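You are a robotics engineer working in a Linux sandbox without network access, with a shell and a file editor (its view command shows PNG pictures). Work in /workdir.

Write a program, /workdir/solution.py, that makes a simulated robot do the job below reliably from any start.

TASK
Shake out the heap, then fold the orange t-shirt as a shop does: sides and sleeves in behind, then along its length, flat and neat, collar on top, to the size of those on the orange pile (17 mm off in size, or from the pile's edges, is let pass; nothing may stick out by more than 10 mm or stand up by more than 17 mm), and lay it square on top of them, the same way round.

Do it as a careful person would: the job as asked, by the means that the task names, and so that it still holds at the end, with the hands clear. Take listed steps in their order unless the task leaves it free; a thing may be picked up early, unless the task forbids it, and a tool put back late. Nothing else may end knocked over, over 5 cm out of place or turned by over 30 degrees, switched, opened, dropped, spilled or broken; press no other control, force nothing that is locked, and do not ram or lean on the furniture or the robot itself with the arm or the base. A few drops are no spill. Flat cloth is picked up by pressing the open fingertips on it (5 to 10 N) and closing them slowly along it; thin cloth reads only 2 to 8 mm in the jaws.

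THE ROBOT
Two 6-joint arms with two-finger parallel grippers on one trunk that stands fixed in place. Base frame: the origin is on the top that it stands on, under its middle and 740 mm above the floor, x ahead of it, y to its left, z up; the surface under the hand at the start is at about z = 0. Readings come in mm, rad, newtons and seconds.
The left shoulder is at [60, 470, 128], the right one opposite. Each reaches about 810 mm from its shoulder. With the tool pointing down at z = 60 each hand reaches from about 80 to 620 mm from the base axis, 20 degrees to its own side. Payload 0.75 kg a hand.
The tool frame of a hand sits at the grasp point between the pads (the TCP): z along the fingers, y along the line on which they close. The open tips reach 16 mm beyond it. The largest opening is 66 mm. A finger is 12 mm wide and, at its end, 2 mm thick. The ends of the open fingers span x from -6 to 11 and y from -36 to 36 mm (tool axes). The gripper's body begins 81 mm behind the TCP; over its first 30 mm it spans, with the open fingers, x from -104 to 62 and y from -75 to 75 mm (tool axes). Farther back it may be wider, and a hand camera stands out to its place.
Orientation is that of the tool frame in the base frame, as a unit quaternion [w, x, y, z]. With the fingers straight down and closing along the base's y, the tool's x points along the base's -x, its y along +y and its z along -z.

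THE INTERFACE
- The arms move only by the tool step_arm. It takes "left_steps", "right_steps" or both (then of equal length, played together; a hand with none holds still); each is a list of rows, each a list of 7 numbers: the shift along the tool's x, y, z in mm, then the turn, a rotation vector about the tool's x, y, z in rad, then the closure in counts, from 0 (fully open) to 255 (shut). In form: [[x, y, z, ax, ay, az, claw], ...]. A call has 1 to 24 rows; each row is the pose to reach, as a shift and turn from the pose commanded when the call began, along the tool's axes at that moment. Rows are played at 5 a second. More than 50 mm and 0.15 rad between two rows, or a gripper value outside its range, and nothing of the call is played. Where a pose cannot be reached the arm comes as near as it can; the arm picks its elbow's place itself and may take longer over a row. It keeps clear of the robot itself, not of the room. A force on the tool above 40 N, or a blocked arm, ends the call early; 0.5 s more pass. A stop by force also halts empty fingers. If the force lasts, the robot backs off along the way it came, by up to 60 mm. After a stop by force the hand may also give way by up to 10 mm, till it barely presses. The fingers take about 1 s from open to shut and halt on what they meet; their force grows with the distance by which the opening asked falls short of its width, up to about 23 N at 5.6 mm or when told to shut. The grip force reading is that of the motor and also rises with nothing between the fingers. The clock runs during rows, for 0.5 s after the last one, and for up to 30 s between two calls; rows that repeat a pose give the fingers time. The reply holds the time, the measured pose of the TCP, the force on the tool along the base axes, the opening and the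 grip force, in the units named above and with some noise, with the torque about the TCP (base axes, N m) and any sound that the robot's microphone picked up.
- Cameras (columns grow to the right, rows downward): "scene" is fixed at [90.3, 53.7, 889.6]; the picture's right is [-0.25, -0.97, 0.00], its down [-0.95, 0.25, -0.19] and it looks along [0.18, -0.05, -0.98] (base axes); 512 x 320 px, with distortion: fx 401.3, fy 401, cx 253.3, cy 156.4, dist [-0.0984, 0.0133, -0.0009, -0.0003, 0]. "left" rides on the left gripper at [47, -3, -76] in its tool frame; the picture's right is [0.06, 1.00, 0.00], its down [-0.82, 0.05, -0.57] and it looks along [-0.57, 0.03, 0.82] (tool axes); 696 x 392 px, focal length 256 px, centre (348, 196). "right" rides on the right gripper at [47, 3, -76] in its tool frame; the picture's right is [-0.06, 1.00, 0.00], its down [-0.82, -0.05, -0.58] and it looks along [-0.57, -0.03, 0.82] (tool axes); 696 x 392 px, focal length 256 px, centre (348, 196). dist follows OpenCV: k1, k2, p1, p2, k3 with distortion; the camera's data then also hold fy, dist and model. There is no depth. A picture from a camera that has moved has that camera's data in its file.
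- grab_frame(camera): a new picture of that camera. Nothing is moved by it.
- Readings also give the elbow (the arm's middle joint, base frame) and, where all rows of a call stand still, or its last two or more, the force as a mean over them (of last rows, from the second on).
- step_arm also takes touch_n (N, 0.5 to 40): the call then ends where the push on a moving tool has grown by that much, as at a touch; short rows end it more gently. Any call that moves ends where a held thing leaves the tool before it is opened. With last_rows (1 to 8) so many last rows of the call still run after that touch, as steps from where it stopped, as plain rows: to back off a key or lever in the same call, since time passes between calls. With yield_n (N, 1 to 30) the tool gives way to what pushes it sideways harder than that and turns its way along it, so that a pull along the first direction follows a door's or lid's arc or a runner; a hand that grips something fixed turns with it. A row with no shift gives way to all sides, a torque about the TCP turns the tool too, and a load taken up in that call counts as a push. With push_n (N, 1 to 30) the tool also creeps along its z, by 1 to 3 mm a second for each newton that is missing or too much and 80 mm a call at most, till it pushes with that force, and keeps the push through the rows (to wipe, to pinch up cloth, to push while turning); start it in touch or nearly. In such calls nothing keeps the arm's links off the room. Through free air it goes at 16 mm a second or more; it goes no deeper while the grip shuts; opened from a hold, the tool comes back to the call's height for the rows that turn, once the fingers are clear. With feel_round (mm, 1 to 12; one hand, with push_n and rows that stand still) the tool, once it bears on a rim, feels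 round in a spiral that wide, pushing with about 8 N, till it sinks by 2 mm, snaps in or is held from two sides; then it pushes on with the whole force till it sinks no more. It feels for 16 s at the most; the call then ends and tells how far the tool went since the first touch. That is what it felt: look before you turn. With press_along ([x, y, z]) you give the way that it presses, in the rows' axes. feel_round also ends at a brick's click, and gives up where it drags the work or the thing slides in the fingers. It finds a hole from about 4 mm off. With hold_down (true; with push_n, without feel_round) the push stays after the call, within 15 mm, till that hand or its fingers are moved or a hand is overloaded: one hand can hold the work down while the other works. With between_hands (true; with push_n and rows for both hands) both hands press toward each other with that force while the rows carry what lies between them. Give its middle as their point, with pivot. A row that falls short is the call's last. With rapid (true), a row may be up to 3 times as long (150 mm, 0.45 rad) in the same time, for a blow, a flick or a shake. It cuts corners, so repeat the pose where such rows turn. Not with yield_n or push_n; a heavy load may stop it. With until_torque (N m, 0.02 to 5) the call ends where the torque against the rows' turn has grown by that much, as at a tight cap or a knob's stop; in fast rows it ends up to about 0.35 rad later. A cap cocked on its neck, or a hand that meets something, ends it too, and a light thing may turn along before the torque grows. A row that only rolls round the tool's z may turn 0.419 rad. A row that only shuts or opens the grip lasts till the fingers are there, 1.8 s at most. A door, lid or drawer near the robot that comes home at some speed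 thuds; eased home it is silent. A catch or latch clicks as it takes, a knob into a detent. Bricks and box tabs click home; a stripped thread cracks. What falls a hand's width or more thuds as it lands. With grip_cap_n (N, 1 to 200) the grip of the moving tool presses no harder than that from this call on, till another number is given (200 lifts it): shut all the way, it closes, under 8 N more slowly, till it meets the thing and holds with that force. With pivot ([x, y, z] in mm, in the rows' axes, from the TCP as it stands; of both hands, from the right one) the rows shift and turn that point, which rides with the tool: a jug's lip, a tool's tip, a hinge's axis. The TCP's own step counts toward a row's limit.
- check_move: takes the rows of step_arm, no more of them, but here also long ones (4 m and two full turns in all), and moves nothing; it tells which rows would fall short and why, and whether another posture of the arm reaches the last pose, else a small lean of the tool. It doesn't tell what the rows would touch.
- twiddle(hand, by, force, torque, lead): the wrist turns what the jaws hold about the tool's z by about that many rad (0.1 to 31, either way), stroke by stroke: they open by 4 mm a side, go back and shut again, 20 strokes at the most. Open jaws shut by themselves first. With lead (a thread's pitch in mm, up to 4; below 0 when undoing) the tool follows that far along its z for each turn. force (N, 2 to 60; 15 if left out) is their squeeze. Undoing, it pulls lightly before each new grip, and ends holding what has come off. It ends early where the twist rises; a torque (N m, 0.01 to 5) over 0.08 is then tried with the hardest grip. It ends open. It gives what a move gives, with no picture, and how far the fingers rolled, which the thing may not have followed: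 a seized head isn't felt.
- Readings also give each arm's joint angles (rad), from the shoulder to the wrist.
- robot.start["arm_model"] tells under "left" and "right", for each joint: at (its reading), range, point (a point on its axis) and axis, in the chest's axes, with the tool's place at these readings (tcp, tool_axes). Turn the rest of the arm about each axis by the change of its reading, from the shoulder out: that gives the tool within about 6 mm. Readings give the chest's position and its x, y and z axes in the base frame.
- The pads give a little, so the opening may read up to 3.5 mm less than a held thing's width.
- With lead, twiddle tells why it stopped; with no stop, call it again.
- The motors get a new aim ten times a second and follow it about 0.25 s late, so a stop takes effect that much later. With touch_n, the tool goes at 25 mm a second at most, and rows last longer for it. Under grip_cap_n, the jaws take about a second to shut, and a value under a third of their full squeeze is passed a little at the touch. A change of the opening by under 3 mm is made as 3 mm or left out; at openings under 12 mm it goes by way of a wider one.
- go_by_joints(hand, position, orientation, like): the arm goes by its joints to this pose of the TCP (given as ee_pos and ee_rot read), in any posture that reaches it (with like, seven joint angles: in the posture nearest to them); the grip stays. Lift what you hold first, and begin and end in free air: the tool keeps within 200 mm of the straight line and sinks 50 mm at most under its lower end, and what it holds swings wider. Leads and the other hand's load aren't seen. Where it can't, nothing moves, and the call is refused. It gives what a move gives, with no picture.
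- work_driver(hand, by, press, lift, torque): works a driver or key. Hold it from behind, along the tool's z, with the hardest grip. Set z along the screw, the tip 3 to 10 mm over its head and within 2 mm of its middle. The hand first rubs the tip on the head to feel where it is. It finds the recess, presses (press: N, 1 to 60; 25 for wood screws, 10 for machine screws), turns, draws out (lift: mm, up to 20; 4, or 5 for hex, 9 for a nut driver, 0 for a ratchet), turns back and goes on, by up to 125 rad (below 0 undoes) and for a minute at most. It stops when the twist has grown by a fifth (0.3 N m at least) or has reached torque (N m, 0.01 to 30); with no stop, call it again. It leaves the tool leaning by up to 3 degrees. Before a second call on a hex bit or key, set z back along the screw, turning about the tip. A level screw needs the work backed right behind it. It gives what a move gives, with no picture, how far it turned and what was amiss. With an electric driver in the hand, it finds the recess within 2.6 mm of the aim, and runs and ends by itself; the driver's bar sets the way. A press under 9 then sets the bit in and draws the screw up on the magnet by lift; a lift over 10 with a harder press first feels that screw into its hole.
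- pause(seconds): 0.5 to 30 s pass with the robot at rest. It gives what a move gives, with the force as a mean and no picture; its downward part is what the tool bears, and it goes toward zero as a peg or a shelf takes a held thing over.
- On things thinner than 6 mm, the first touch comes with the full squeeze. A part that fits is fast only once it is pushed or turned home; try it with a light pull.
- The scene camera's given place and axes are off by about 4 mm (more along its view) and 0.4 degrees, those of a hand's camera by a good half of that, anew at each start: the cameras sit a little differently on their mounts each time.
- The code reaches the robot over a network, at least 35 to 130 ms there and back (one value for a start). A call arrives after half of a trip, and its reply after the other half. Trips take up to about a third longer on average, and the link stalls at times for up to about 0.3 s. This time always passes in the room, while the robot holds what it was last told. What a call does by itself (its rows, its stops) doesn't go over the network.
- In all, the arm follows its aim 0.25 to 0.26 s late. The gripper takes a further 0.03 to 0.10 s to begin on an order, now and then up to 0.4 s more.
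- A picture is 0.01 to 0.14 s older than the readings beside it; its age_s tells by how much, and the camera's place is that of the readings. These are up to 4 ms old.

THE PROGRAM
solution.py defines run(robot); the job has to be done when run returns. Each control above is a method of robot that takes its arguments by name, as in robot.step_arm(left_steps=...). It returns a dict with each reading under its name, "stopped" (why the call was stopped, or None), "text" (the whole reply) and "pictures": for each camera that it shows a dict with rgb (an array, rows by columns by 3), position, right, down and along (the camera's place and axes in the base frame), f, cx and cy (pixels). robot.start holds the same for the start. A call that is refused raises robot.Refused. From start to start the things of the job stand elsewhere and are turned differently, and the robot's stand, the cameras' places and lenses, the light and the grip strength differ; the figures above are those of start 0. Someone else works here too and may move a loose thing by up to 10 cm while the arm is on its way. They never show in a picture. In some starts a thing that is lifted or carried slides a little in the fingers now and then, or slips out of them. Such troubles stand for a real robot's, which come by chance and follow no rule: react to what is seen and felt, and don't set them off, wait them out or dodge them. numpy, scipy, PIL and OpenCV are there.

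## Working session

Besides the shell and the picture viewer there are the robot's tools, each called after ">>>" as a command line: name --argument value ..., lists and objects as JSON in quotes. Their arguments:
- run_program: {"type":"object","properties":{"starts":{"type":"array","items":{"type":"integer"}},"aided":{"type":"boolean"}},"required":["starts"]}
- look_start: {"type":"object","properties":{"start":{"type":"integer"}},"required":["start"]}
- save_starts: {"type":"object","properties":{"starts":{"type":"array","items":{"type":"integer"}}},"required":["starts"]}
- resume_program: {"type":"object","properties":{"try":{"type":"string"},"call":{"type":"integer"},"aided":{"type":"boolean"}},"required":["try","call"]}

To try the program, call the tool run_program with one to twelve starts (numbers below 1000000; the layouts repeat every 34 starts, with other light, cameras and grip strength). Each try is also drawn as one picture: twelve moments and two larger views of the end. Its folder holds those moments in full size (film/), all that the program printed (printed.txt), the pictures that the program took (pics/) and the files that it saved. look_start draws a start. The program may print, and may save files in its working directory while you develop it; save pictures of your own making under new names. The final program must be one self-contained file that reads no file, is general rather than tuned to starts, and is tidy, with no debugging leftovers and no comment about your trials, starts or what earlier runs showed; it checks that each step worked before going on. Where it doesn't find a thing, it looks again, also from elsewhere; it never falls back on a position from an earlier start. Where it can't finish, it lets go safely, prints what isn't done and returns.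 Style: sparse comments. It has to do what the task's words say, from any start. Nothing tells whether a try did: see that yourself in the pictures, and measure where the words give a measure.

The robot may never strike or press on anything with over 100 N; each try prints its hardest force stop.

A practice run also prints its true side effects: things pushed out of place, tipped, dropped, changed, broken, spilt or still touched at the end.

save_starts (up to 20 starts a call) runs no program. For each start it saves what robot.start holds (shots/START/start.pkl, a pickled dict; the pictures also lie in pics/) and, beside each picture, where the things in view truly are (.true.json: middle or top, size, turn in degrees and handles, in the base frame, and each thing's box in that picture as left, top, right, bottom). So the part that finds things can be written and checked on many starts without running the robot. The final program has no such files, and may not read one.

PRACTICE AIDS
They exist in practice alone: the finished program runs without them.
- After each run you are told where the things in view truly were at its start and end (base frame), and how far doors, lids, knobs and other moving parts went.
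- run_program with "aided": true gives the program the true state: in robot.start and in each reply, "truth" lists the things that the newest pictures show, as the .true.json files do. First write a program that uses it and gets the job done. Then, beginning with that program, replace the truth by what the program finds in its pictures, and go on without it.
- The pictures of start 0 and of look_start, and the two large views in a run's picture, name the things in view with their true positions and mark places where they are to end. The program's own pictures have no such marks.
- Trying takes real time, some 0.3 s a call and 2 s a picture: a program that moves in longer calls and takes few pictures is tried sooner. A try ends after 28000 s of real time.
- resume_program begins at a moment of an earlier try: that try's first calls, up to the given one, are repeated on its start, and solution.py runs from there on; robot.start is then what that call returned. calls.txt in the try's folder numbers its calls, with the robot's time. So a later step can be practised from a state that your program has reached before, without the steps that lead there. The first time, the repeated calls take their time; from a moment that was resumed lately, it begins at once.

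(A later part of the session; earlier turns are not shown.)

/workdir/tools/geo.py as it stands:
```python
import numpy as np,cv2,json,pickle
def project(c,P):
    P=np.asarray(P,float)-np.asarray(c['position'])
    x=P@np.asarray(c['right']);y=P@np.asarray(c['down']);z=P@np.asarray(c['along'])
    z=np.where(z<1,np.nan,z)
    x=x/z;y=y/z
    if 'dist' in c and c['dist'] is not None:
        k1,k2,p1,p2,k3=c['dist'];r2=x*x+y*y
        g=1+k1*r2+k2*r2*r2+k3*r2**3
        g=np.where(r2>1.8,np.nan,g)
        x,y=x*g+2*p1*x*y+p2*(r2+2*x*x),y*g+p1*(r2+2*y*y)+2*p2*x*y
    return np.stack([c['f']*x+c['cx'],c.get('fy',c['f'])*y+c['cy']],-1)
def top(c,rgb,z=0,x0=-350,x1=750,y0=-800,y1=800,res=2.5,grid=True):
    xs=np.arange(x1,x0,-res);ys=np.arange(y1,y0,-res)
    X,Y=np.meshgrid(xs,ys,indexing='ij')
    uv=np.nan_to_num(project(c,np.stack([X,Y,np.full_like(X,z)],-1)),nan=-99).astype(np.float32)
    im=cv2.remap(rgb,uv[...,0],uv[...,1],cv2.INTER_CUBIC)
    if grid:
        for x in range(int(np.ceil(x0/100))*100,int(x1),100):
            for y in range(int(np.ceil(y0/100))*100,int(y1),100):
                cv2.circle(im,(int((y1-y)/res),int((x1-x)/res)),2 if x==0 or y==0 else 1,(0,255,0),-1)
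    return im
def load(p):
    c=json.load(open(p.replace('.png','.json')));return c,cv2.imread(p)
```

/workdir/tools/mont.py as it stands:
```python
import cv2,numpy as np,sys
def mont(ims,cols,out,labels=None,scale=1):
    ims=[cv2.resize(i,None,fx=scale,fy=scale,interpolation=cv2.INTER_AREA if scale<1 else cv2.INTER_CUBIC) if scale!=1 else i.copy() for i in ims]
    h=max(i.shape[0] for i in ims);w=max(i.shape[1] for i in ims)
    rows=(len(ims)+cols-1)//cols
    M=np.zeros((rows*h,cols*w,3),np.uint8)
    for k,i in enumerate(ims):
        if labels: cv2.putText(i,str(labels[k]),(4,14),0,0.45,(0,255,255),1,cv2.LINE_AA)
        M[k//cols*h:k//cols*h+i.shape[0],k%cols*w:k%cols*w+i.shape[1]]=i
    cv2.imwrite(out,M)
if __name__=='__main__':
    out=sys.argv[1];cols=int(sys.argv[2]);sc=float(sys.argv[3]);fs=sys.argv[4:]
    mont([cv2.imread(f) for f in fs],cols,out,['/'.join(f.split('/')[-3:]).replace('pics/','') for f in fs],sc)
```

View /workdir/runs/004_start0/film.png

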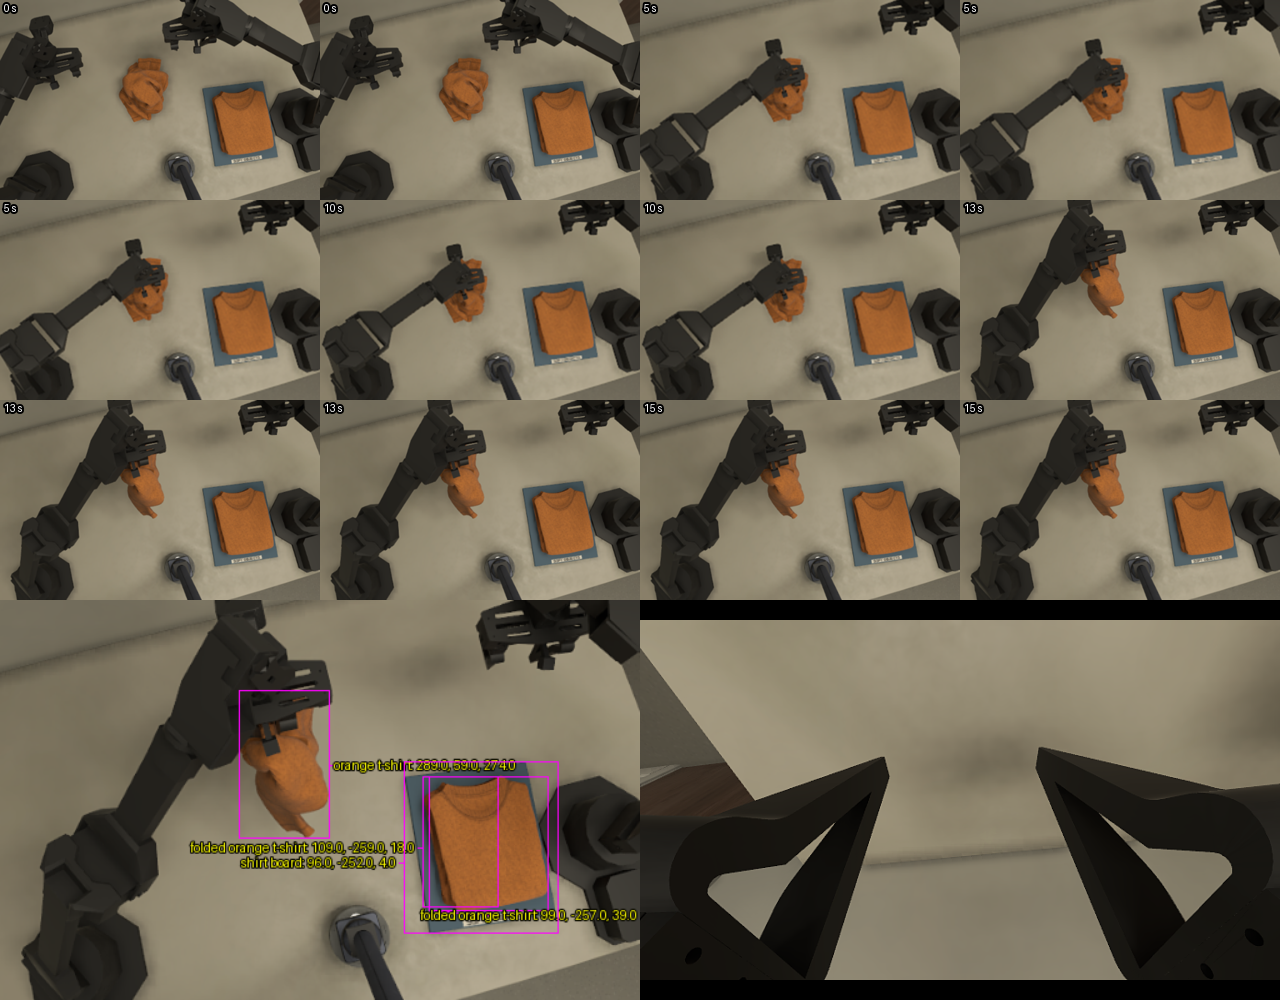

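>>> run_program --starts '[0,3,12]' --aided true

```text
start 0: the program ran to its end; ended at 31 s after 24 calls; force stops 0; side effects: none; picture: runs/005_start0/film.png
truly, at the start (base frame, mm): orange t-shirt middle [296.0, 54.0, 32.0], its own corners (two of the hem, then the upper outer ends) [[225.0, 17.0, 1.0], [288.0, 54.0, 1.0], [382.0, -17.0, 1.0], [214.0, 101.0, 1.0]], the middle of its top edge [382.0, 68.0, 5.0], 21% lying open; folded orange t-shirt middle [99.0, -257.0, 39.0], turned -95.0 degrees; folded orange t-shirt middle [109.0, -259.0, 18.0], turned -98.0 degrees; shirt board middle [96.0, -252.0, 4.0], turned -97.0 degrees
truly, at the end (base frame, mm): orange t-shirt middle [296.0, 54.0, 32.0], its own corners (two of the hem, then the upper outer ends) [[225.0, 17.0, 1.0], [288.0, 54.0, 1.0], [382.0, -17.0, 1.0], [214.0, 101.0, 1.0]], the middle of its top edge [382.0, 68.0, 5.0], 21% lying open; folded orange t-shirt middle [99.0, -257.0, 39.0], turned -95.0 degrees; folded orange t-shirt middle [109.0, -259.0, 18.0], turned -98.0 degrees; shirt board middle [96.0, -252.0, 4.0], turned -97.0 degrees
0, 54.0, 1.0], [382.0, -17.0, 1.0], [214.0, 101.0, 1.0]] neck [382.0, 68.0, 5.0] open 0.21 top 111.0
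[t=14.1 real=29] 11 rows  | l want [330.0, 400.0, 250.0] at [334.2, 397.5, 246.5] op 65.9 F [6.8, -1.8, 3.8]
    truth [[225.0, 17.0, 1.0], [288.0, 54.0, 1.0], [382.0, -17.0, 1.0], [214.0, 101.0, 1.0]] neck [382.0, 68.0, 5.0] open 0.21 top 111.0
2.6 [384.10058772   0.99898481 182.11475245] -24.62513688689137
[t=18.6 real=36] 19 rows  | r want [384.0, 1.0, 182.0] at [380.0, -25.0, 192.8] op 65.9 F [0.1, 0.9, 2.0]
    ! right hand out of reach, approached as far as the arm can: row 19 (row 19: the arm is stretched; short by 27.0 mm and 0.14 rad)
    truth [[225.0, 17.0, 1.0], [288.0, 54.0, 1.0], [382.0, -17.0, 1.0], [214.0, 101.0, 1.0]] neck [382.0, 68.0, 5.0] open 0.21 top 111.0
1.6 [299.00213425 -48.77065903 182.11475245] 69.40662887882411
[t=20.9 real=41] 7 rows  | r want [299.0, -49.0, 182.0] at [300.9, -48.0, 164.8] op 65.9 F [6.7, 11.5, 2.8]
    truth [[225.0, 17.0, 1.0], [288.0, 54.0, 1.0], [382.0, -17.0, 1.0], [214.0, 101.0, 1.0]] neck [382.0, 68.0, 5.0] open 0.21 top 111.0
0.6 [211.14353239  -4.05343292 182.11475245] 63.460701188203075
[t=23.3 real=46] 8 rows  | r want [211.0, -4.0, 182.0] at [210.5, -7.2, 180.2] op 65.9 F [-2.8, -11.9, -4.1]
    truth [[225.0, 17.0, 1.0], [288.0, 54.0, 1.0], [382.0, -17.0, 1.0], [214.0, 101.0, 1.0]] neck [382.0, 68.0, 5.0] open 0.21 top 111.0
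-0.4 [201.30157552  94.0378517  182.11475245] -35.11080502037089
[t=25.4 real=51] 8 rows  | r want [201.0, 94.0, 182.0] at [202.6, 63.3, 178.7] op 65.9 F [-1.8, -7.8, -1.5]
    ! right hand out of reach, approached as far as the arm can: row 6 (row 6: the arm is stretched; short by 4.0 mm and 0.035 rad)
    truth [[225.0, 17.0, 1.0], [288.0, 54.0, 1.0], [382.0, -17.0, 1.0], [214.0, 101.0, 1.0]] neck [382.0, 68.0, 5.0] open 0.21 top 111.0
1.389703670263678 [  92.13934498 -294.46973125  258.44521789] 56.058923961487885
[t=28.7 real=56] 11 rows  | r want [92.0, -294.0, 258.0] at [90.7, -288.6, 255.5] op 65.9 F [1.4, 6.1, 4.0]
    truth [[225.0, 17.0, 1.0], [288.0, 54.0, 1.0], [382.0, -17.0, 1.0], [214.0, 101.0, 1.0]] neck [382.0, 68.0, 5.0] open 0.21 top 111.0
1.389703670263678 [  99.85198211 -252.34686694  157.28440764] 130.29463490056483
[t=30.3 real=60] 3 rows  | r want [100.0, -252.0, 157.0] at [96.3, -251.7, 161.1] op 65.9 F [0.2, 1.4, 4.0]
    truth [[225.0, 17.0, 1.0], [288.0, 54.0, 1.0], [382.0, -17.0, 1.0], [214.0, 101.0, 1.0]] neck [382.0, 68.0, 5.0] open 0.21 top 111.0

start 3: the program ran to its end; ended at 27 s after 24 calls; force stops 0; side effects: none; picture: runs/005_start3/film.png
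truly, at the start (base frame, mm): orange t-shirt middle [389.0, 28.0, 32.0], its own corners (two of the hem, then the upper outer ends) [[313.0, 4.0, 1.0], [382.0, 29.0, 1.0], [462.0, -57.0, 1.0], [317.0, 89.0, 1.0]], the middle of its top edge [477.0, 26.0, 5.0], 21% lying open; folded orange t-shirt middle [150.0, -202.0, 39.0], turned -83.0 degrees; folded orange t-shirt middle [162.0, -193.0, 18.0], turned -85.0 degrees; shirt board middle [147.0, -198.0, 4.0], turned -84.0 degrees
truly, at the end (base frame, mm): orange t-shirt middle [389.0, 28.0, 32.0], its own corners (two of the hem, then the upper outer ends) [[313.0, 4.0, 1.0], [382.0, 29.0, 1.0], [462.0, -57.0, 1.0], [317.0, 89.0, 1.0]], the middle of its top edge [477.0, 26.0, 5.0], 21% lying open; folded orange t-shirt middle [150.0, -202.0, 39.0], turned -83.0 degrees; folded orange t-shirt middle [162.0, -193.0, 18.0], turned -85.0 degrees; shirt board middle [147.0, -198.0, 4.0], turned -84.0 degrees
 [382.0, 29.0, 1.0], [462.0, -57.0, 1.0], [317.0, 89.0, 1.0]] neck [477.0, 26.0, 5.0] open 0.21 top 111.0
[t=13.0 real=27] 10 rows  | l want [330.0, 400.0, 250.0] at [332.9, 397.6, 245.9] op 66.0 F [6.5, -1.3, 3.1]
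    truth [[313.0, 4.0, 1.0], [382.0, 29.0, 1.0], [462.0, -57.0, 1.0], [317.0, 89.0, 1.0]] neck [477.0, 26.0, 5.0] open 0.21 top 111.0
2.6 [477.10058772 -25.00101519 182.11475245] -62.253656116239995
[t=17.0 real=33] 19 rows  | r want [477.0, -25.0, 182.0] at [455.5, -96.3, 195.3] op 66.0 F [-3.1, -2.6, -0.1]
    ! right hand out of reach, approached as far as the arm can: row 17 (row 17: the arm is stretched; short by 23.0 mm and 0.122 rad)
    truth [[313.0, 4.0, 1.0], [382.0, 29.0, 1.0], [462.0, -57.0, 1.0], [317.0, 89.0, 1.0]] neck [477.0, 26.0, 5.0] open 0.21 top 111.0
1.6 [392.00213425 -74.77065903 182.11475245] 39.330080880759965
[t=18.6 real=37] 5 rows  | r want [392.0, -75.0, 182.0] at [393.0, -73.1, 164.5] op 66.0 F [10.2, 11.7, 3.9]
    truth [[313.0, 4.0, 1.0], [382.0, 29.0, 1.0], [462.0, -57.0, 1.0], [317.0, 89.0, 1.0]] neck [477.0, 26.0, 5.0] open 0.21 top 111.0
0.6 [304.14353239 -30.05343292 182.11475245] 53.43170863259775
[t=20.8 real=41] 8 rows  | r want [304.0, -30.0, 182.0] at [304.3, -27.3, 164.9] op 66.0 F [5.7, 9.4, 1.0]
    truth [[313.0, 4.0, 1.0], [382.0, 29.0, 1.0], [462.0, -57.0, 1.0], [317.0, 89.0, 1.0]] neck [477.0, 26.0, 5.0] open 0.21 top 111.0
-0.4 [294.30157552  68.0378517  182.11475245] -37.241181912792285
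[t=22.8 real=45] 8 rows  | r want [294.0, 68.0, 182.0] at [295.6, 34.0, 179.8] op 66.0 F [0.6, 0.1, 2.0]
    ! right hand out of reach, approached as far as the arm can: row 6 (row 6: the arm is stretched; short by 9.0 mm and 0.07 rad)
    truth [[313.0, 4.0, 1.0], [382.0, 29.0, 1.0], [462.0, -57.0, 1.0], [317.0, 89.0, 1.0]] neck [477.0, 26.0, 5.0] open 0.21 top 111.0
1.2468086396650437 [ 137.87323407 -238.1108141   258.44521789] 62.778735904139005
[t=25.5 real=50] 10 rows  | r want [138.0, -238.0, 258.0] at [138.1, -232.6, 254.1] op 66.0 F [2.7, 7.1, 2.8]
    truth [[313.0, 4.0, 1.0], [382.0, 29.0, 1.0], [462.0, -57.0, 1.0], [317.0, 89.0, 1.0]] neck [477.0, 26.0, 5.0] open 0.21 top 111.0
1.2468086396650437 [ 151.5059477  -197.51562242  157.28440764] 129.38393281315447
[t=26.8 real=55] 3 rows  | r want [152.0, -198.0, 157.0] at [148.6, -195.1, 162.2] op 66.0 F [-0.7, 1.0, 3.8]
    truth [[313.0, 4.0, 1.0], [382.0, 29.0, 1.0], [462.0, -57.0, 1.0], [317.0, 89.0, 1.0]] neck [477.0, 26.0, 5.0] open 0.21 top 111.0

start 12: the program ran to its end; ended at 32 s after 25 calls; force stops 0; side effects: none; picture: runs/005_start12/film.png
truly, at the start (base frame, mm): orange t-shirt middle [171.0, -88.0, 32.0], its own corners (two of the hem, then the upper outer ends) [[251.0, -87.0, 1.0], [177.0, -92.0, 1.0], [126.0, 13.0, 1.0], [223.0, -168.0, 1.0]], the middle of its top edge [87.0, -62.0, 5.0], 21% lying open; folded orange t-shirt middle [321.0, 254.0, 39.0], turned 95.0 degrees; folded orange t-shirt middle [309.0, 246.0, 18.0], turned 93.0 degrees; shirt board middle [325.0, 249.0, 4.0], turned 94.0 degrees
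truly, at the end (base frame, mm): orange t-shirt middle [171.0, -88.0, 32.0], its own corners (two of the hem, then the upper outer ends) [[251.0, -87.0, 1.0], [177.0, -92.0, 1.0], [126.0, 13.0, 1.0], [223.0, -168.0, 1.0]], the middle of its top edge [87.0, -62.0, 5.0], 21% lying open; folded orange t-shirt middle [321.0, 254.0, 39.0], turned 95.0 degrees; folded orange t-shirt middle [309.0, 246.0, 18.0], turned 93.0 degrees; shirt board middle [325.0, 249.0, 4.0], turned 94.0 degrees
0], [126.0, 13.0, 1.0], [223.0, -168.0, 1.0]] neck [87.0, -62.0, 5.0] open 0.21 top 111.0
[t=14.4 real=28] 11 rows  | l want [330.0, 400.0, 250.0] at [329.1, 396.8, 242.7] op 65.9 F [6.5, -0.7, 0.7]
    truth [[251.0, -87.0, 1.0], [177.0, -92.0, 1.0], [126.0, 13.0, 1.0], [223.0, -168.0, 1.0]] neck [87.0, -62.0, 5.0] open 0.21 top 111.0
2.6 [ 259.10058772 -141.00101519  182.11475245] 141.1317184974177
[t=18.8 real=33] 19 rows  | r want [259.0, -141.0, 182.0] at [260.3, -145.4, 181.6] op 65.9 F [-5.1, -6.2, -2.8]
    truth [[251.0, -87.0, 1.0], [177.0, -92.0, 1.0], [126.0, 13.0, 1.0], [223.0, -168.0, 1.0]] neck [87.0, -62.0, 5.0] open 0.21 top 111.0
1.6 [ 174.00213425 -190.77065903  182.11475245] 169.83492379426633
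[t=21.1 real=37] 8 rows  | r want [174.0, -191.0, 182.0] at [177.5, -189.0, 178.1] op 65.9 F [2.8, 5.8, 3.6]
    truth [[251.0, -87.0, 1.0], [177.0, -92.0, 1.0], [126.0, 13.0, 1.0], [223.0, -168.0, 1.0]] neck [87.0, -62.0, 5.0] open 0.21 top 111.0
0.6 [  86.14353239 -146.05343292  182.11475245] 163.737943355579
[t=23.4 real=42] 8 rows  | r want [86.0, -146.0, 182.0] at [87.4, -150.5, 179.5] op 65.9 F [-0.3, -6.4, -5.0]
    truth [[251.0, -87.0, 1.0], [177.0, -92.0, 1.0], [126.0, 13.0, 1.0], [223.0, -168.0, 1.0]] neck [87.0, -62.0, 5.0] open 0.21 top 111.0
-0.4 [ 76.30157552 -47.9621483  182.11475245] 103.59284006070857
[t=25.7 real=46] 8 rows  | r want [76.0, -48.0, 182.0] at [78.4, -51.0, 178.7] op 65.9 F [0.4, -9.2, -4.1]
    truth [[251.0, -87.0, 1.0], [177.0, -92.0, 1.0], [126.0, 13.0, 1.0], [223.0, -168.0, 1.0]] neck [87.0, -62.0, 5.0] open 0.21 top 111.0
[t=28.8 real=52] 12 rows  | r want [330.0, -480.0, 250.0] at [326.1, -477.2, 248.6] op 65.9 F [-5.0, -0.2, -5.4]
    truth [[251.0, -87.0, 1.0], [177.0, -92.0, 1.0], [126.0, 13.0, 1.0], [223.0, -168.0, 1.0]] neck [87.0, -62.0, 5.0] open 0.21 top 111.0
-0.691336928769462 [291.6536452  278.28663845 258.44521789] 60.979409994335576
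[t=30.0 real=54] 3 rows  | l want [292.0, 278.0, 258.0] at [290.6, 285.8, 258.4] op 65.9 F [-4.5, 4.4, -4.3]
    truth [[251.0, -87.0, 1.0], [177.0, -92.0, 1.0], [126.0, 13.0, 1.0], [223.0, -168.0, 1.0]] neck [87.0, -62.0, 5.0] open 0.21 top 111.0
-0.691336928769462 [324.64434142 250.98399331 157.28440764] 121.33703702433958
[t=31.4 real=57] 3 rows  | l want [325.0, 251.0, 157.0] at [321.7, 254.6, 163.2] op 65.9 F [0.3, 0.1, 3.4]
    truth [[251.0, -87.0, 1.0], [177.0, -92.0, 1.0], [126.0, 13.0, 1.0], [223.0, -168.0, 1.0]] neck [87.0, -62.0, 5.0] open 0.21 top 111.0
```

```bash
cd /workdir; tail -30 /tmp/load.txt; ls runs; for d in runs/00[5-7]*; do echo $d; grep -v truth $d/printed.txt; ls -l --time-style=full-iso $d/printed.txt; done
```

```text
21:14:44 0.00 0.00 0.00 4/129 1252
21:14:49 0.00 0.00 0.00 2/126 1260
21:14:54 0.00 0.00 0.00 2/126 1263
21:14:59 0.00 0.00 0.00 1/126 1266
21:15:04 0.00 0.00 0.00 2/126 1269
21:15:09 0.00 0.00 0.00 1/126 1272
21:15:14 0.00 0.00 0.00 2/126 1275
21:15:19 0.00 0.00 0.00 2/126 1278
21:15:24 0.00 0.00 0.00 2/126 1281
21:15:29 0.00 0.00 0.00 2/126 1284
21:15:34 0.00 0.00 0.00 2/130 1295
21:15:39 0.00 0.00 0.00 1/134 1307
21:15:44 0.08 0.02 0.01 2/137 1318
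21:15:49 0.07 0.02 0.00 2/137 1321
21:15:54 0.07 0.02 0.00 1/137 1324
21:15:59 0.06 0.02 0.00 2/137 1327
21:16:04 0.06 0.01 0.00 2/137 1330
21:16:09 0.05 0.01 0.00 1/137 1333
21:16:14 0.05 0.01 0.00 2/137 1336
21:16:19 0.04 0.01 0.00 2/137 1339
21:16:24 0.04 0.01 0.00 1/137 1342
21:16:29 0.04 0.01 0.00 2/137 1345
21:16:34 0.03 0.01 0.00 2/134 1349
21:16:39 0.03 0.01 0.00 2/134 1352
21:16:44 0.03 0.01 0.00 2/128 1365
21:16:49 0.02 0.01 0.00 2/128 1368
002_start1
004_start0
005_start0
005_start12
005_start3
runs/005_start0
left (np.float64(468.5375164930344), -0.039367460822867184, 1.5700423693864822, 0.0013162550304912505, 1.6221546655366479, 0.6688830448516596) [0.668, -0.04, 0.0, 1.571, 0.0, 1.621, 0.667]
right (np.float64(561.0195962720101), 0.4012020541479117, 0.9714724902159813, 0.0003370637625254457, 1.7817199227546392, -0.9208647014271694) [0.923, 0.4, 0.0, 0.972, 0.0, 1.782, 0.922]
[t=2.4 real=4] 9 rows  | r want [330.0, -480.0, 250.0] at [333.2, -480.5, 245.1] op 65.9 F [7.2, 0.1, 2.8]
0.3 [212.72856217  28.24112572 194.62412915] 63.84789002331581
[t=4.3 real=7] 6 rows  | l want [213.0, 28.0, 195.0] at [213.5, 29.4, 196.5] op 65.9 F [-3.2, 10.3, -4.6]
-0.6 [224.06002479 103.21678503 194.62412915] 118.78948613174009
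[t=6.5 real=12] 7 rows  | l want [224.0, 103.0, 195.0] at [224.6, 99.1, 186.1] op 65.9 F [4.1, -10.0, 2.4]
-1.5 [289.83422641 140.94616264 194.62412915] 119.14129433314372
[t=8.7 real=17] 7 rows  | l want [290.0, 141.0, 195.0] at [290.9, 140.1, 185.3] op 65.9 F [2.9, -5.5, 0.6]
-2.4 [360.27456256 112.87641777 194.62412915] 64.55671192016996
[t=11.0 real=22] 7 rows  | l want [360.0, 113.0, 195.0] at [358.2, 113.4, 196.2] op 65.9 F [-7.3, 8.8, -4.7]
[t=14.1 real=29] 11 rows  | l want [330.0, 400.0, 250.0] at [334.2, 397.5, 246.5] op 65.9 F [6.8, -1.8, 3.8]
2.6 [384.10058772   0.99898481 182.11475245] -24.62513688689137
[t=18.6 real=36] 19 rows  | r want [384.0, 1.0, 182.0] at [380.0, -25.0, 192.8] op 65.9 F [0.1, 0.9, 2.0]
    ! right hand out of reach, approached as far as the arm can: row 19 (row 19: the arm is stretched; short by 27.0 mm and 0.14 rad)
1.6 [299.00213425 -48.77065903 182.11475245] 69.40662887882411
[t=20.9 real=41] 7 rows  | r want [299.0, -49.0, 182.0] at [300.9, -48.0, 164.8] op 65.9 F [6.7, 11.5, 2.8]
0.6 [211.14353239  -4.05343292 182.11475245] 63.460701188203075
[t=23.3 real=46] 8 rows  | r want [211.0, -4.0, 182.0] at [210.5, -7.2, 180.2] op 65.9 F [-2.8, -11.9, -4.1]
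-0.4 [201.30157552  94.0378517  182.11475245] -35.11080502037089
[t=25.4 real=51] 8 rows  | r want [201.0, 94.0, 182.0] at [202.6, 63.3, 178.7] op 65.9 F [-1.8, -7.8, -1.5]
    ! right hand out of reach, approached as far as the arm can: row 6 (row 6: the arm is stretched; short by 4.0 mm and 0.035 rad)
1.389703670263678 [  92.13934498 -294.46973125  258.44521789] 56.058923961487885
[t=28.7 real=56] 11 rows  | r want [92.0, -294.0, 258.0] at [90.7, -288.6, 255.5] op 65.9 F [1.4, 6.1, 4.0]
1.389703670263678 [  99.85198211 -252.34686694  157.28440764] 130.29463490056483
[t=30.3 real=60] 3 rows  | r want [100.0, -252.0, 157.0] at [96.3, -251.7, 161.1] op 65.9 F [0.2, 1.4, 4.0]
-rw-r--r-- 1 agent agent 4252 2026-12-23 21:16:38.477713067 +0000 runs/005_start0/printed.txt
runs/005_start12
left (np.float64(458.69006016376323), -0.07158714114920245, 1.6205205043606492, 0.0019857840103170788, 1.6006629446527427, 0.0028317218311668998) [0.002, -0.072, 0.0, 1.62, -0.002, 1.6, 0.002]
right (np.float64(444.8669048881842), -0.14672505700862143, 1.6889914723520785, -0.001442665977317668, 1.6108985314297246, -0.41544066925176193) [0.417, -0.147, 0.0, 1.688, -0.002, 1.611, 0.415]
[t=1.4 real=2] 4 rows  | r want [330.0, -480.0, 250.0] at [334.7, -478.3, 248.3] op 65.9 F [7.1, 0.3, 3.2]
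0.3 [  87.72856217 -113.75887428  194.62412915] -40.04533353168051
[t=5.1 real=8] 15 rows  | l want [88.0, -114.0, 195.0] at [112.2, -71.0, 189.2] op 65.9 F [0.0, -1.5, 2.3]
    ! left hand out of reach, approached as far as the arm can: row 14 (row 14: the arm is stretched; short by 5.0 mm and 0.0 rad)
-0.6 [ 99.06002479 -38.78321497 194.62412915] 25.485939049124227
[t=7.3 real=14] 7 rows  | l want [99.0, -39.0, 195.0] at [99.1, -41.1, 177.4] op 65.9 F [1.6, -16.8, 3.3]
-1.5 [164.83422641  -1.05383736 194.62412915] 49.45488347700325
[t=9.4 real=18] 7 rows  | l want [165.0, -1.0, 195.0] at [160.4, -3.0, 180.3] op 65.9 F [2.5, -12.2, 3.7]
-2.4 [235.27456256 -29.12358223 194.62412915] 9.112664771828236
[t=11.5 real=22] 7 rows  | l want [235.0, -29.0, 195.0] at [230.6, -28.4, 198.0] op 65.9 F [-4.6, 13.1, -5.9]
[t=14.4 real=28] 11 rows  | l want [330.0, 400.0, 250.0] at [329.1, 396.8, 242.7] op 65.9 F [6.5, -0.7, 0.7]
2.6 [ 259.10058772 -141.00101519  182.11475245] 141.1317184974177
[t=18.8 real=33] 19 rows  | r want [259.0, -141.0, 182.0] at [260.3, -145.4, 181.6] op 65.9 F [-5.1, -6.2, -2.8]
1.6 [ 174.00213425 -190.77065903  182.11475245] 169.83492379426633
[t=21.1 real=37] 8 rows  | r want [174.0, -191.0, 182.0] at [177.5, -189.0, 178.1] op 65.9 F [2.8, 5.8, 3.6]
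0.6 [  86.14353239 -146.05343292  182.11475245] 163.737943355579
[t=23.4 real=42] 8 rows  | r want [86.0, -146.0, 182.0] at [87.4, -150.5, 179.5] op 65.9 F [-0.3, -6.4, -5.0]
-0.4 [ 76.30157552 -47.9621483  182.11475245] 103.59284006070857
[t=25.7 real=46] 8 rows  | r want [76.0, -48.0, 182.0] at [78.4, -51.0, 178.7] op 65.9 F [0.4, -9.2, -4.1]
[t=28.8 real=52] 12 rows  | r want [330.0, -480.0, 250.0] at [326.1, -477.2, 248.6] op 65.9 F [-5.0, -0.2, -5.4]
-0.691336928769462 [291.6536452  278.28663845 258.44521789] 60.979409994335576
[t=30.0 real=54] 3 rows  | l want [292.0, 278.0, 258.0] at [290.6, 285.8, 258.4] op 65.9 F [-4.5, 4.4, -4.3]
-0.691336928769462 [324.64434142 250.98399331 157.28440764] 121.33703702433958
[t=31.4 real=57] 3 rows  | l want [325.0, 251.0, 157.0] at [321.7, 254.6, 163.2] op 65.9 F [0.3, 0.1, 3.4]
-rw-r--r-- 1 agent agent 4420 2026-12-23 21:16:37.994941441 +0000 runs/005_start12/printed.txt
runs/005_start3
left (np.float64(481.28346472494894), 0.01792646771237888, 1.5022972675497381, -0.0003681482729434612, 1.6313620719560016, 0.6792780945095557) [0.681, 0.019, 0.0, 1.501, 0.0, 1.632, 0.679]
right (np.float64(554.2415193379202), 0.3627718518279816, 1.0286504418835285, 0.0002422582337295187, 1.7629742135017454, -0.9136709065968794) [0.916, 0.363, 0.0, 1.03, 0.002, 1.763, 0.913]
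[t=2.4 real=4] 9 rows  | r want [330.0, -480.0, 250.0] at [332.6, -478.8, 245.9] op 66.0 F [7.1, 0.1, 2.9]
0.3 [305.72856217   2.24112572 194.62412915] 9.936725177821017
[t=4.2 real=6] 6 rows  | l want [306.0, 2.0, 195.0] at [306.2, 3.0, 195.4] op 66.0 F [-6.8, 13.0, -5.8]
-0.6 [317.06002479  77.21678503 194.62412915] 61.018194596970716
[t=6.2 real=10] 7 rows  | l want [317.0, 77.0, 195.0] at [318.1, 74.0, 182.0] op 66.0 F [5.9, -11.4, 4.0]
-1.5 [382.83422641 114.94616264 194.62412915] 52.06497460831986
[t=8.2 real=15] 7 rows  | l want [383.0, 115.0, 195.0] at [381.6, 115.2, 196.1] op 66.0 F [-7.5, 8.4, -4.6]
-2.4 [453.27456256  86.87641777 194.62412915] -8.28594968053551
[t=10.2 real=20] 7 rows  | l want [453.0, 87.0, 195.0] at [447.8, 88.7, 196.2] op 66.0 F [-4.2, 3.8, -0.6]
    ! left hand out of reach, approached as far as the arm can: row 7 (row 7: the arm is stretched; short by 7.0 mm and 0.07 rad)
[t=13.0 real=27] 10 rows  | l want [330.0, 400.0, 250.0] at [332.9, 397.6, 245.9] op 66.0 F [6.5, -1.3, 3.1]
2.6 [477.10058772 -25.00101519 182.11475245] -62.253656116239995
[t=17.0 real=33] 19 rows  | r want [477.0, -25.0, 182.0] at [455.5, -96.3, 195.3] op 66.0 F [-3.1, -2.6, -0.1]
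    ! right hand out of reach, approached as far as the arm can: row 17 (row 17: the arm is stretched; short by 23.0 mm and 0.122 rad)
1.6 [392.00213425 -74.77065903 182.11475245] 39.330080880759965
[t=18.6 real=37] 5 rows  | r want [392.0, -75.0, 182.0] at [393.0, -73.1, 164.5] op 66.0 F [10.2, 11.7, 3.9]
0.6 [304.14353239 -30.05343292 182.11475245] 53.43170863259775
[t=20.8 real=41] 8 rows  | r want [304.0, -30.0, 182.0] at [304.3, -27.3, 164.9] op 66.0 F [5.7, 9.4, 1.0]
-0.4 [294.30157552  68.0378517  182.11475245] -37.241181912792285
[t=22.8 real=45] 8 rows  | r want [294.0, 68.0, 182.0] at [295.6, 34.0, 179.8] op 66.0 F [0.6, 0.1, 2.0]
    ! right hand out of reach, approached as far as the arm can: row 6 (row 6: the arm is stretched; short by 9.0 mm and 0.07 rad)
1.2468086396650437 [ 137.87323407 -238.1108141   258.44521789] 62.778735904139005
[t=25.5 real=50] 10 rows  | r want [138.0, -238.0, 258.0] at [138.1, -232.6, 254.1] op 66.0 F [2.7, 7.1, 2.8]
1.2468086396650437 [ 151.5059477  -197.51562242  157.28440764] 129.38393281315447
[t=26.8 real=55] 3 rows  | r want [152.0, -198.0, 157.0] at [148.6, -195.1, 162.2] op 66.0 F [-0.7, 1.0, 3.8]
-rw-r--r-- 1 agent agent 4365 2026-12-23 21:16:29.458177746 +0000 runs/005_start3/printed.txt
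```

```bash
cd /workdir && ls runs/005_start0/pics | grep png | tr '\n' ' '; python3 - <<'E'
import sys,glob;sys.path.insert(0,'tools')
import cv2
from mont import mont
fs=[f for f in sorted(glob.glob('runs/005_start0/pics/*.png')) if '000_' not in f and 'scene' not in f]
mont([cv2.imread(f)[0:230,170:530] for f in fs[:8]],3,'view/a.png',[f[-13:] for f in fs],1.8)
fs2=[f for f in sorted(glob.glob('runs/005_start12/pics/*.png')) if '000_' not in f and 'scene' not in f]
mont([cv2.imread(f) for f in fs[8:]+fs2[8:]],2,'view/b.png',None,1.3)
E
```

```text
000_left.png 000_right.png 000_scene.png 003_left.png 006_left.png 008_left.png 010_left.png 014_right.png 017_right.png 019_right.png 021_right.png 024_right.png 025_scene.png 027_right.png 028_scene.png 
```

View /workdir/view/a.png

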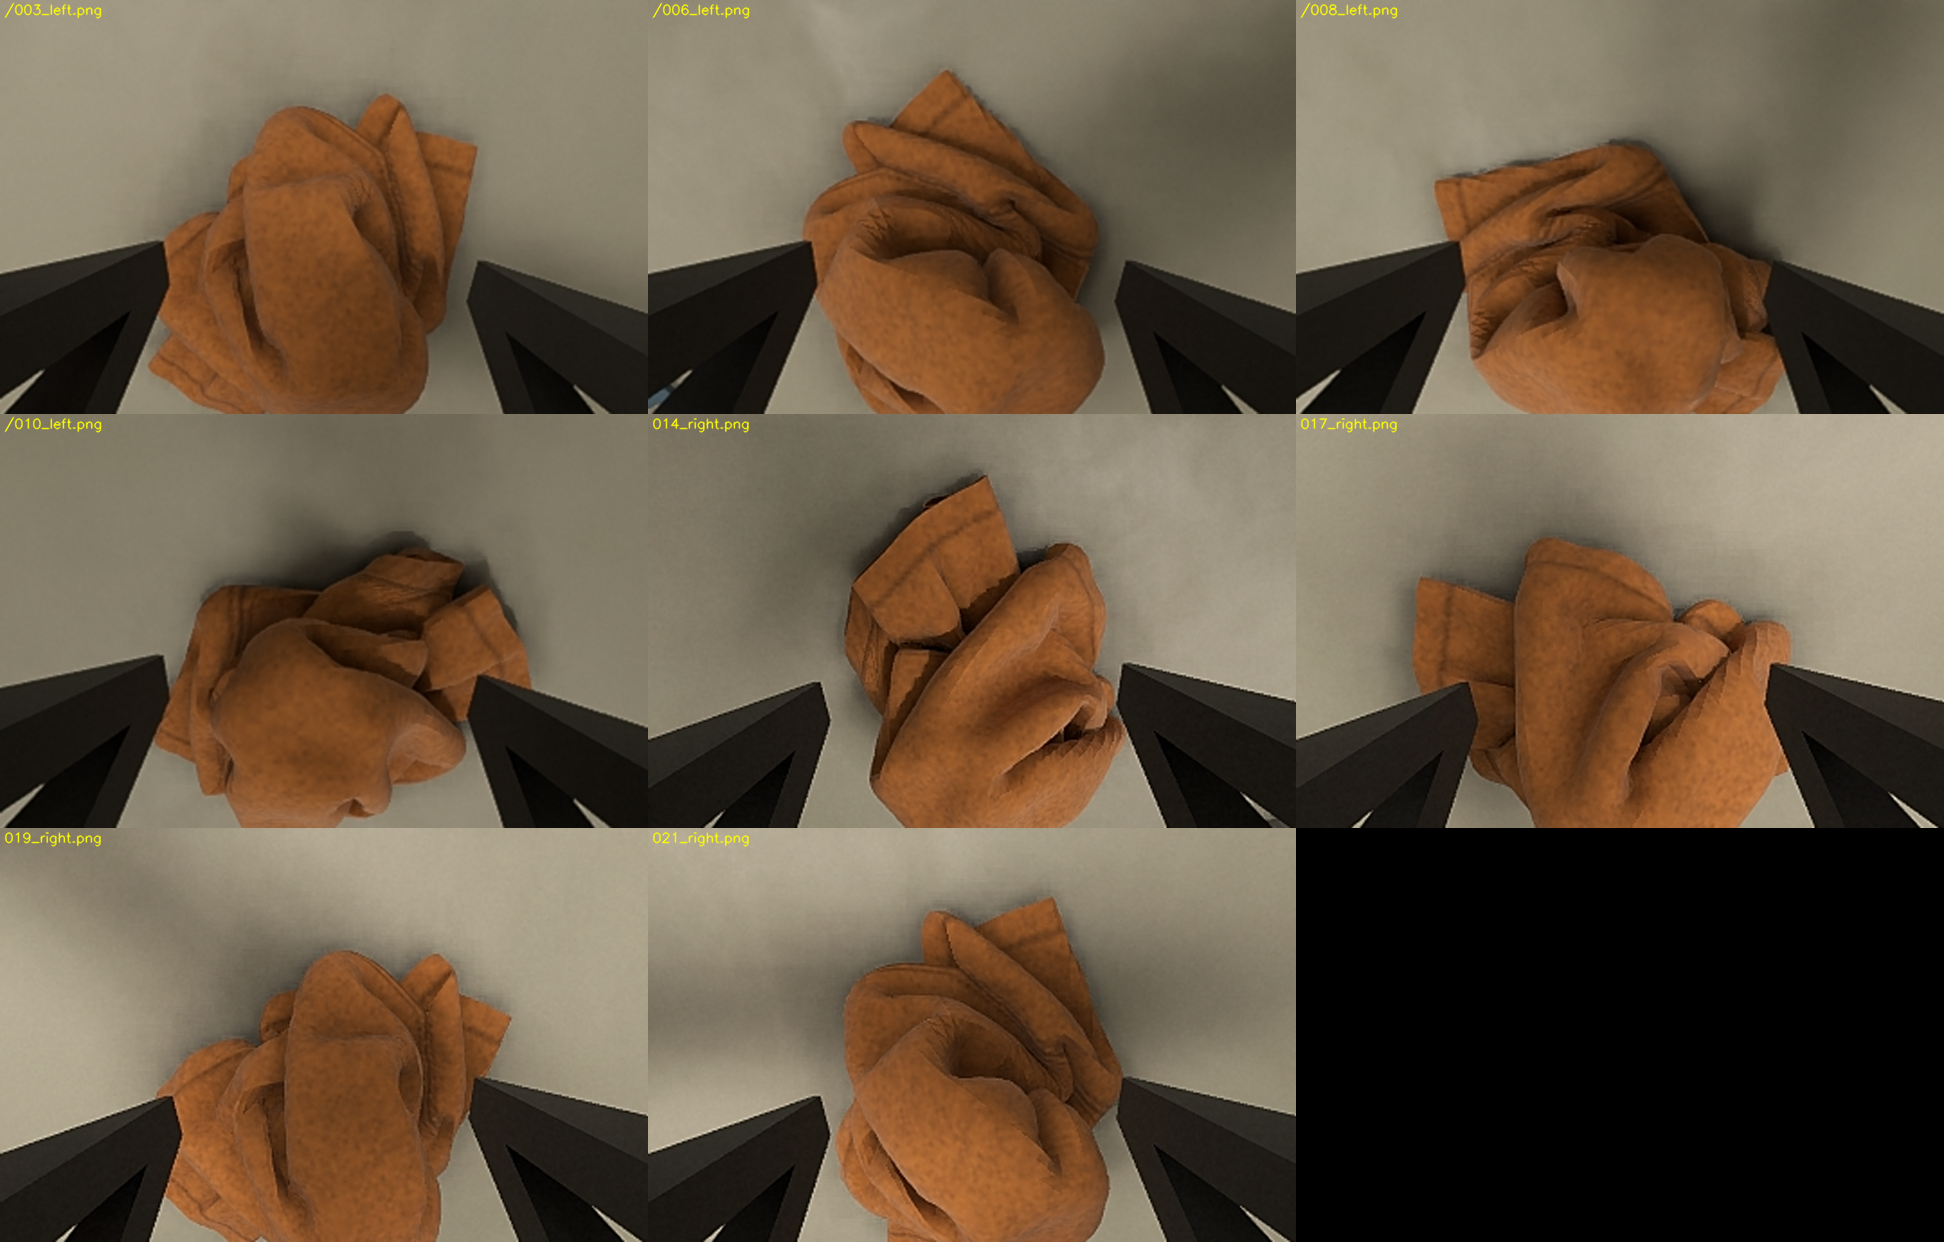

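View /workdir/view/b.png

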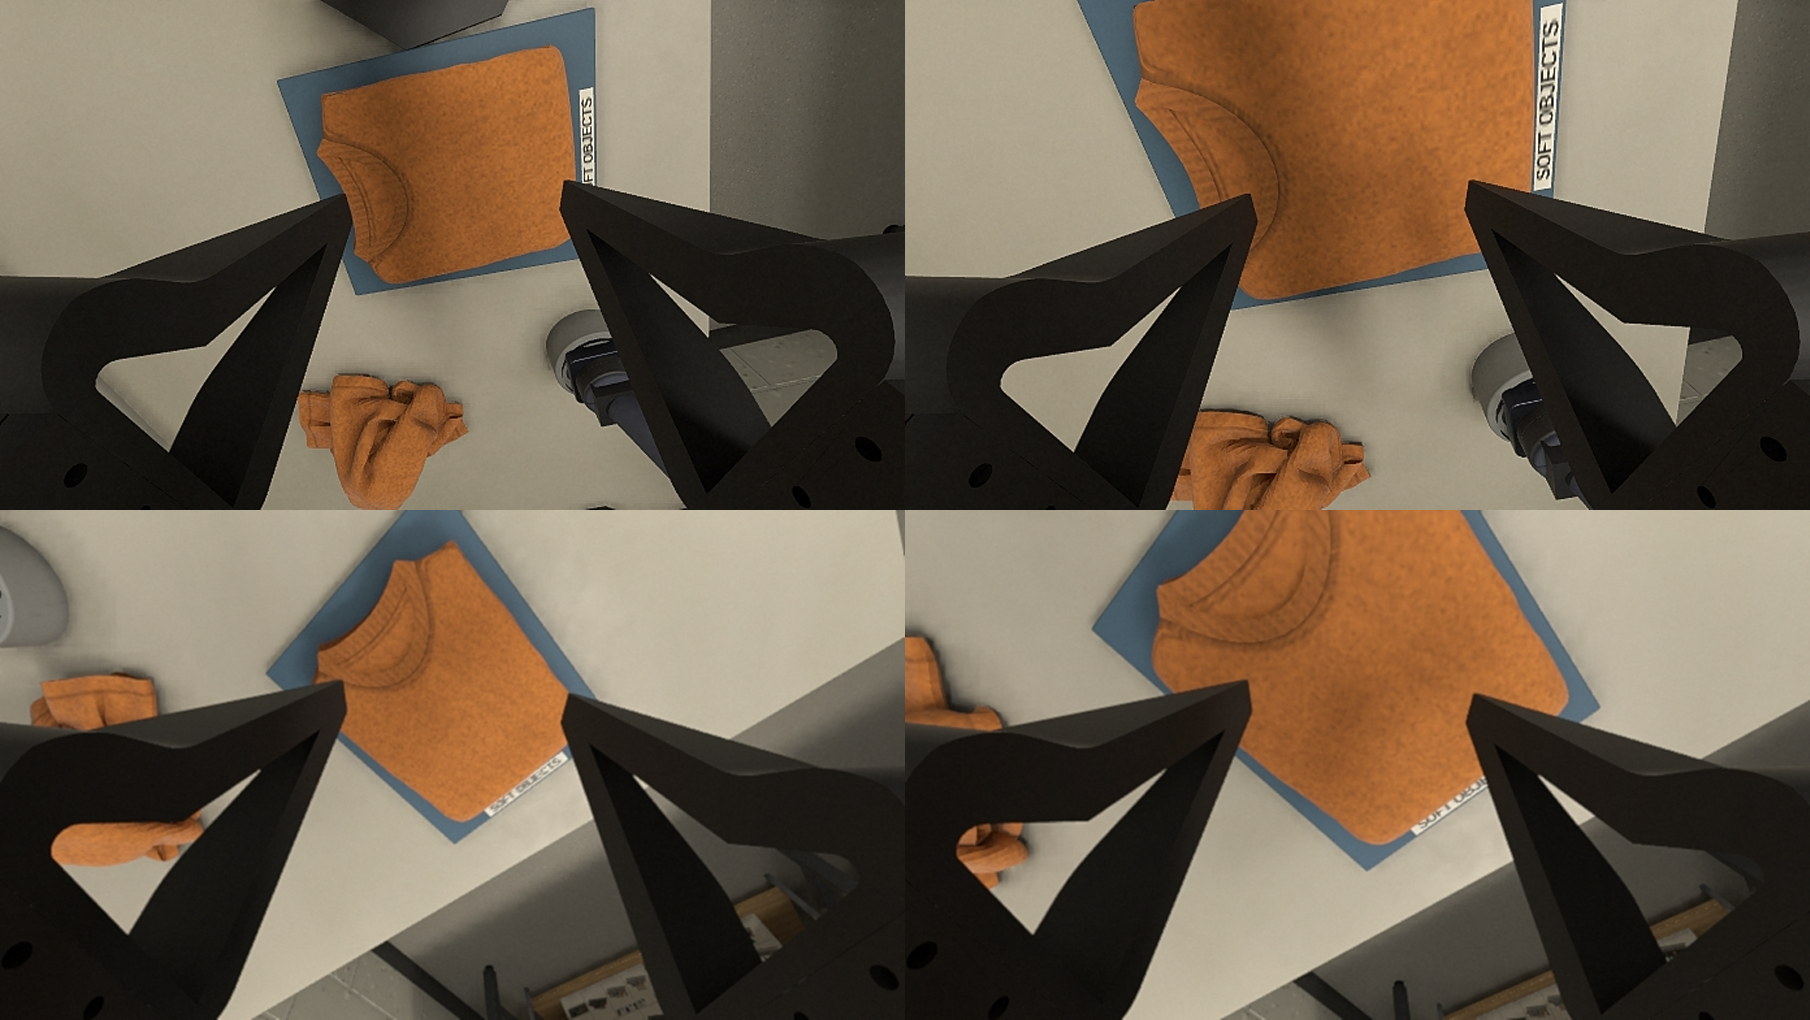

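```bash
cd /workdir && python3 - <<'E'
import sys;sys.path.insert(0,'tools')
from geo import *;from mont import mont
ims=[]
for s in (3,18,17,4,25,28):
    c,im=load(f'shots/{s}/pics/000_scene.png')
    t=json.load(open(f'shots/{s}/pics/000_scene.true.json'))['things'][0]
    ce=np.array(t['centre'])[:2];n=np.array(t['neck'])[:2]-ce;a=np.arctan2(n[1],n[0])
    R=np.array([[np.cos(a),-np.sin(a)],[np.sin(a),np.cos(a)]])
    g=np.arange(140,-140,-0.6);X,Y=np.meshgrid(g,g,indexing='ij')
    P=np.stack([X,Y],-1)@R.T+ce
    uv=project(c,np.concatenate([P,np.full(X.shape+(1,),3.)],-1)).astype(np.float32)
    o=cv2.remap(im,uv[...,0],uv[...,1],cv2.INTER_CUBIC)
    o=cv2.convertScaleAbs(o,alpha=1.3)
    for k,q in enumerate(t['own_corners']+[t['neck']]):
        q=(np.array(q[:2])-ce)@R
        cv2.circle(o,(int((140-q[1])/.6),int((140-q[0])/.6)),3,(255,0,0),-1)
    ims.append(o)
mont(ims,3,'view/a.png')
E
```

```text
(no output)
```

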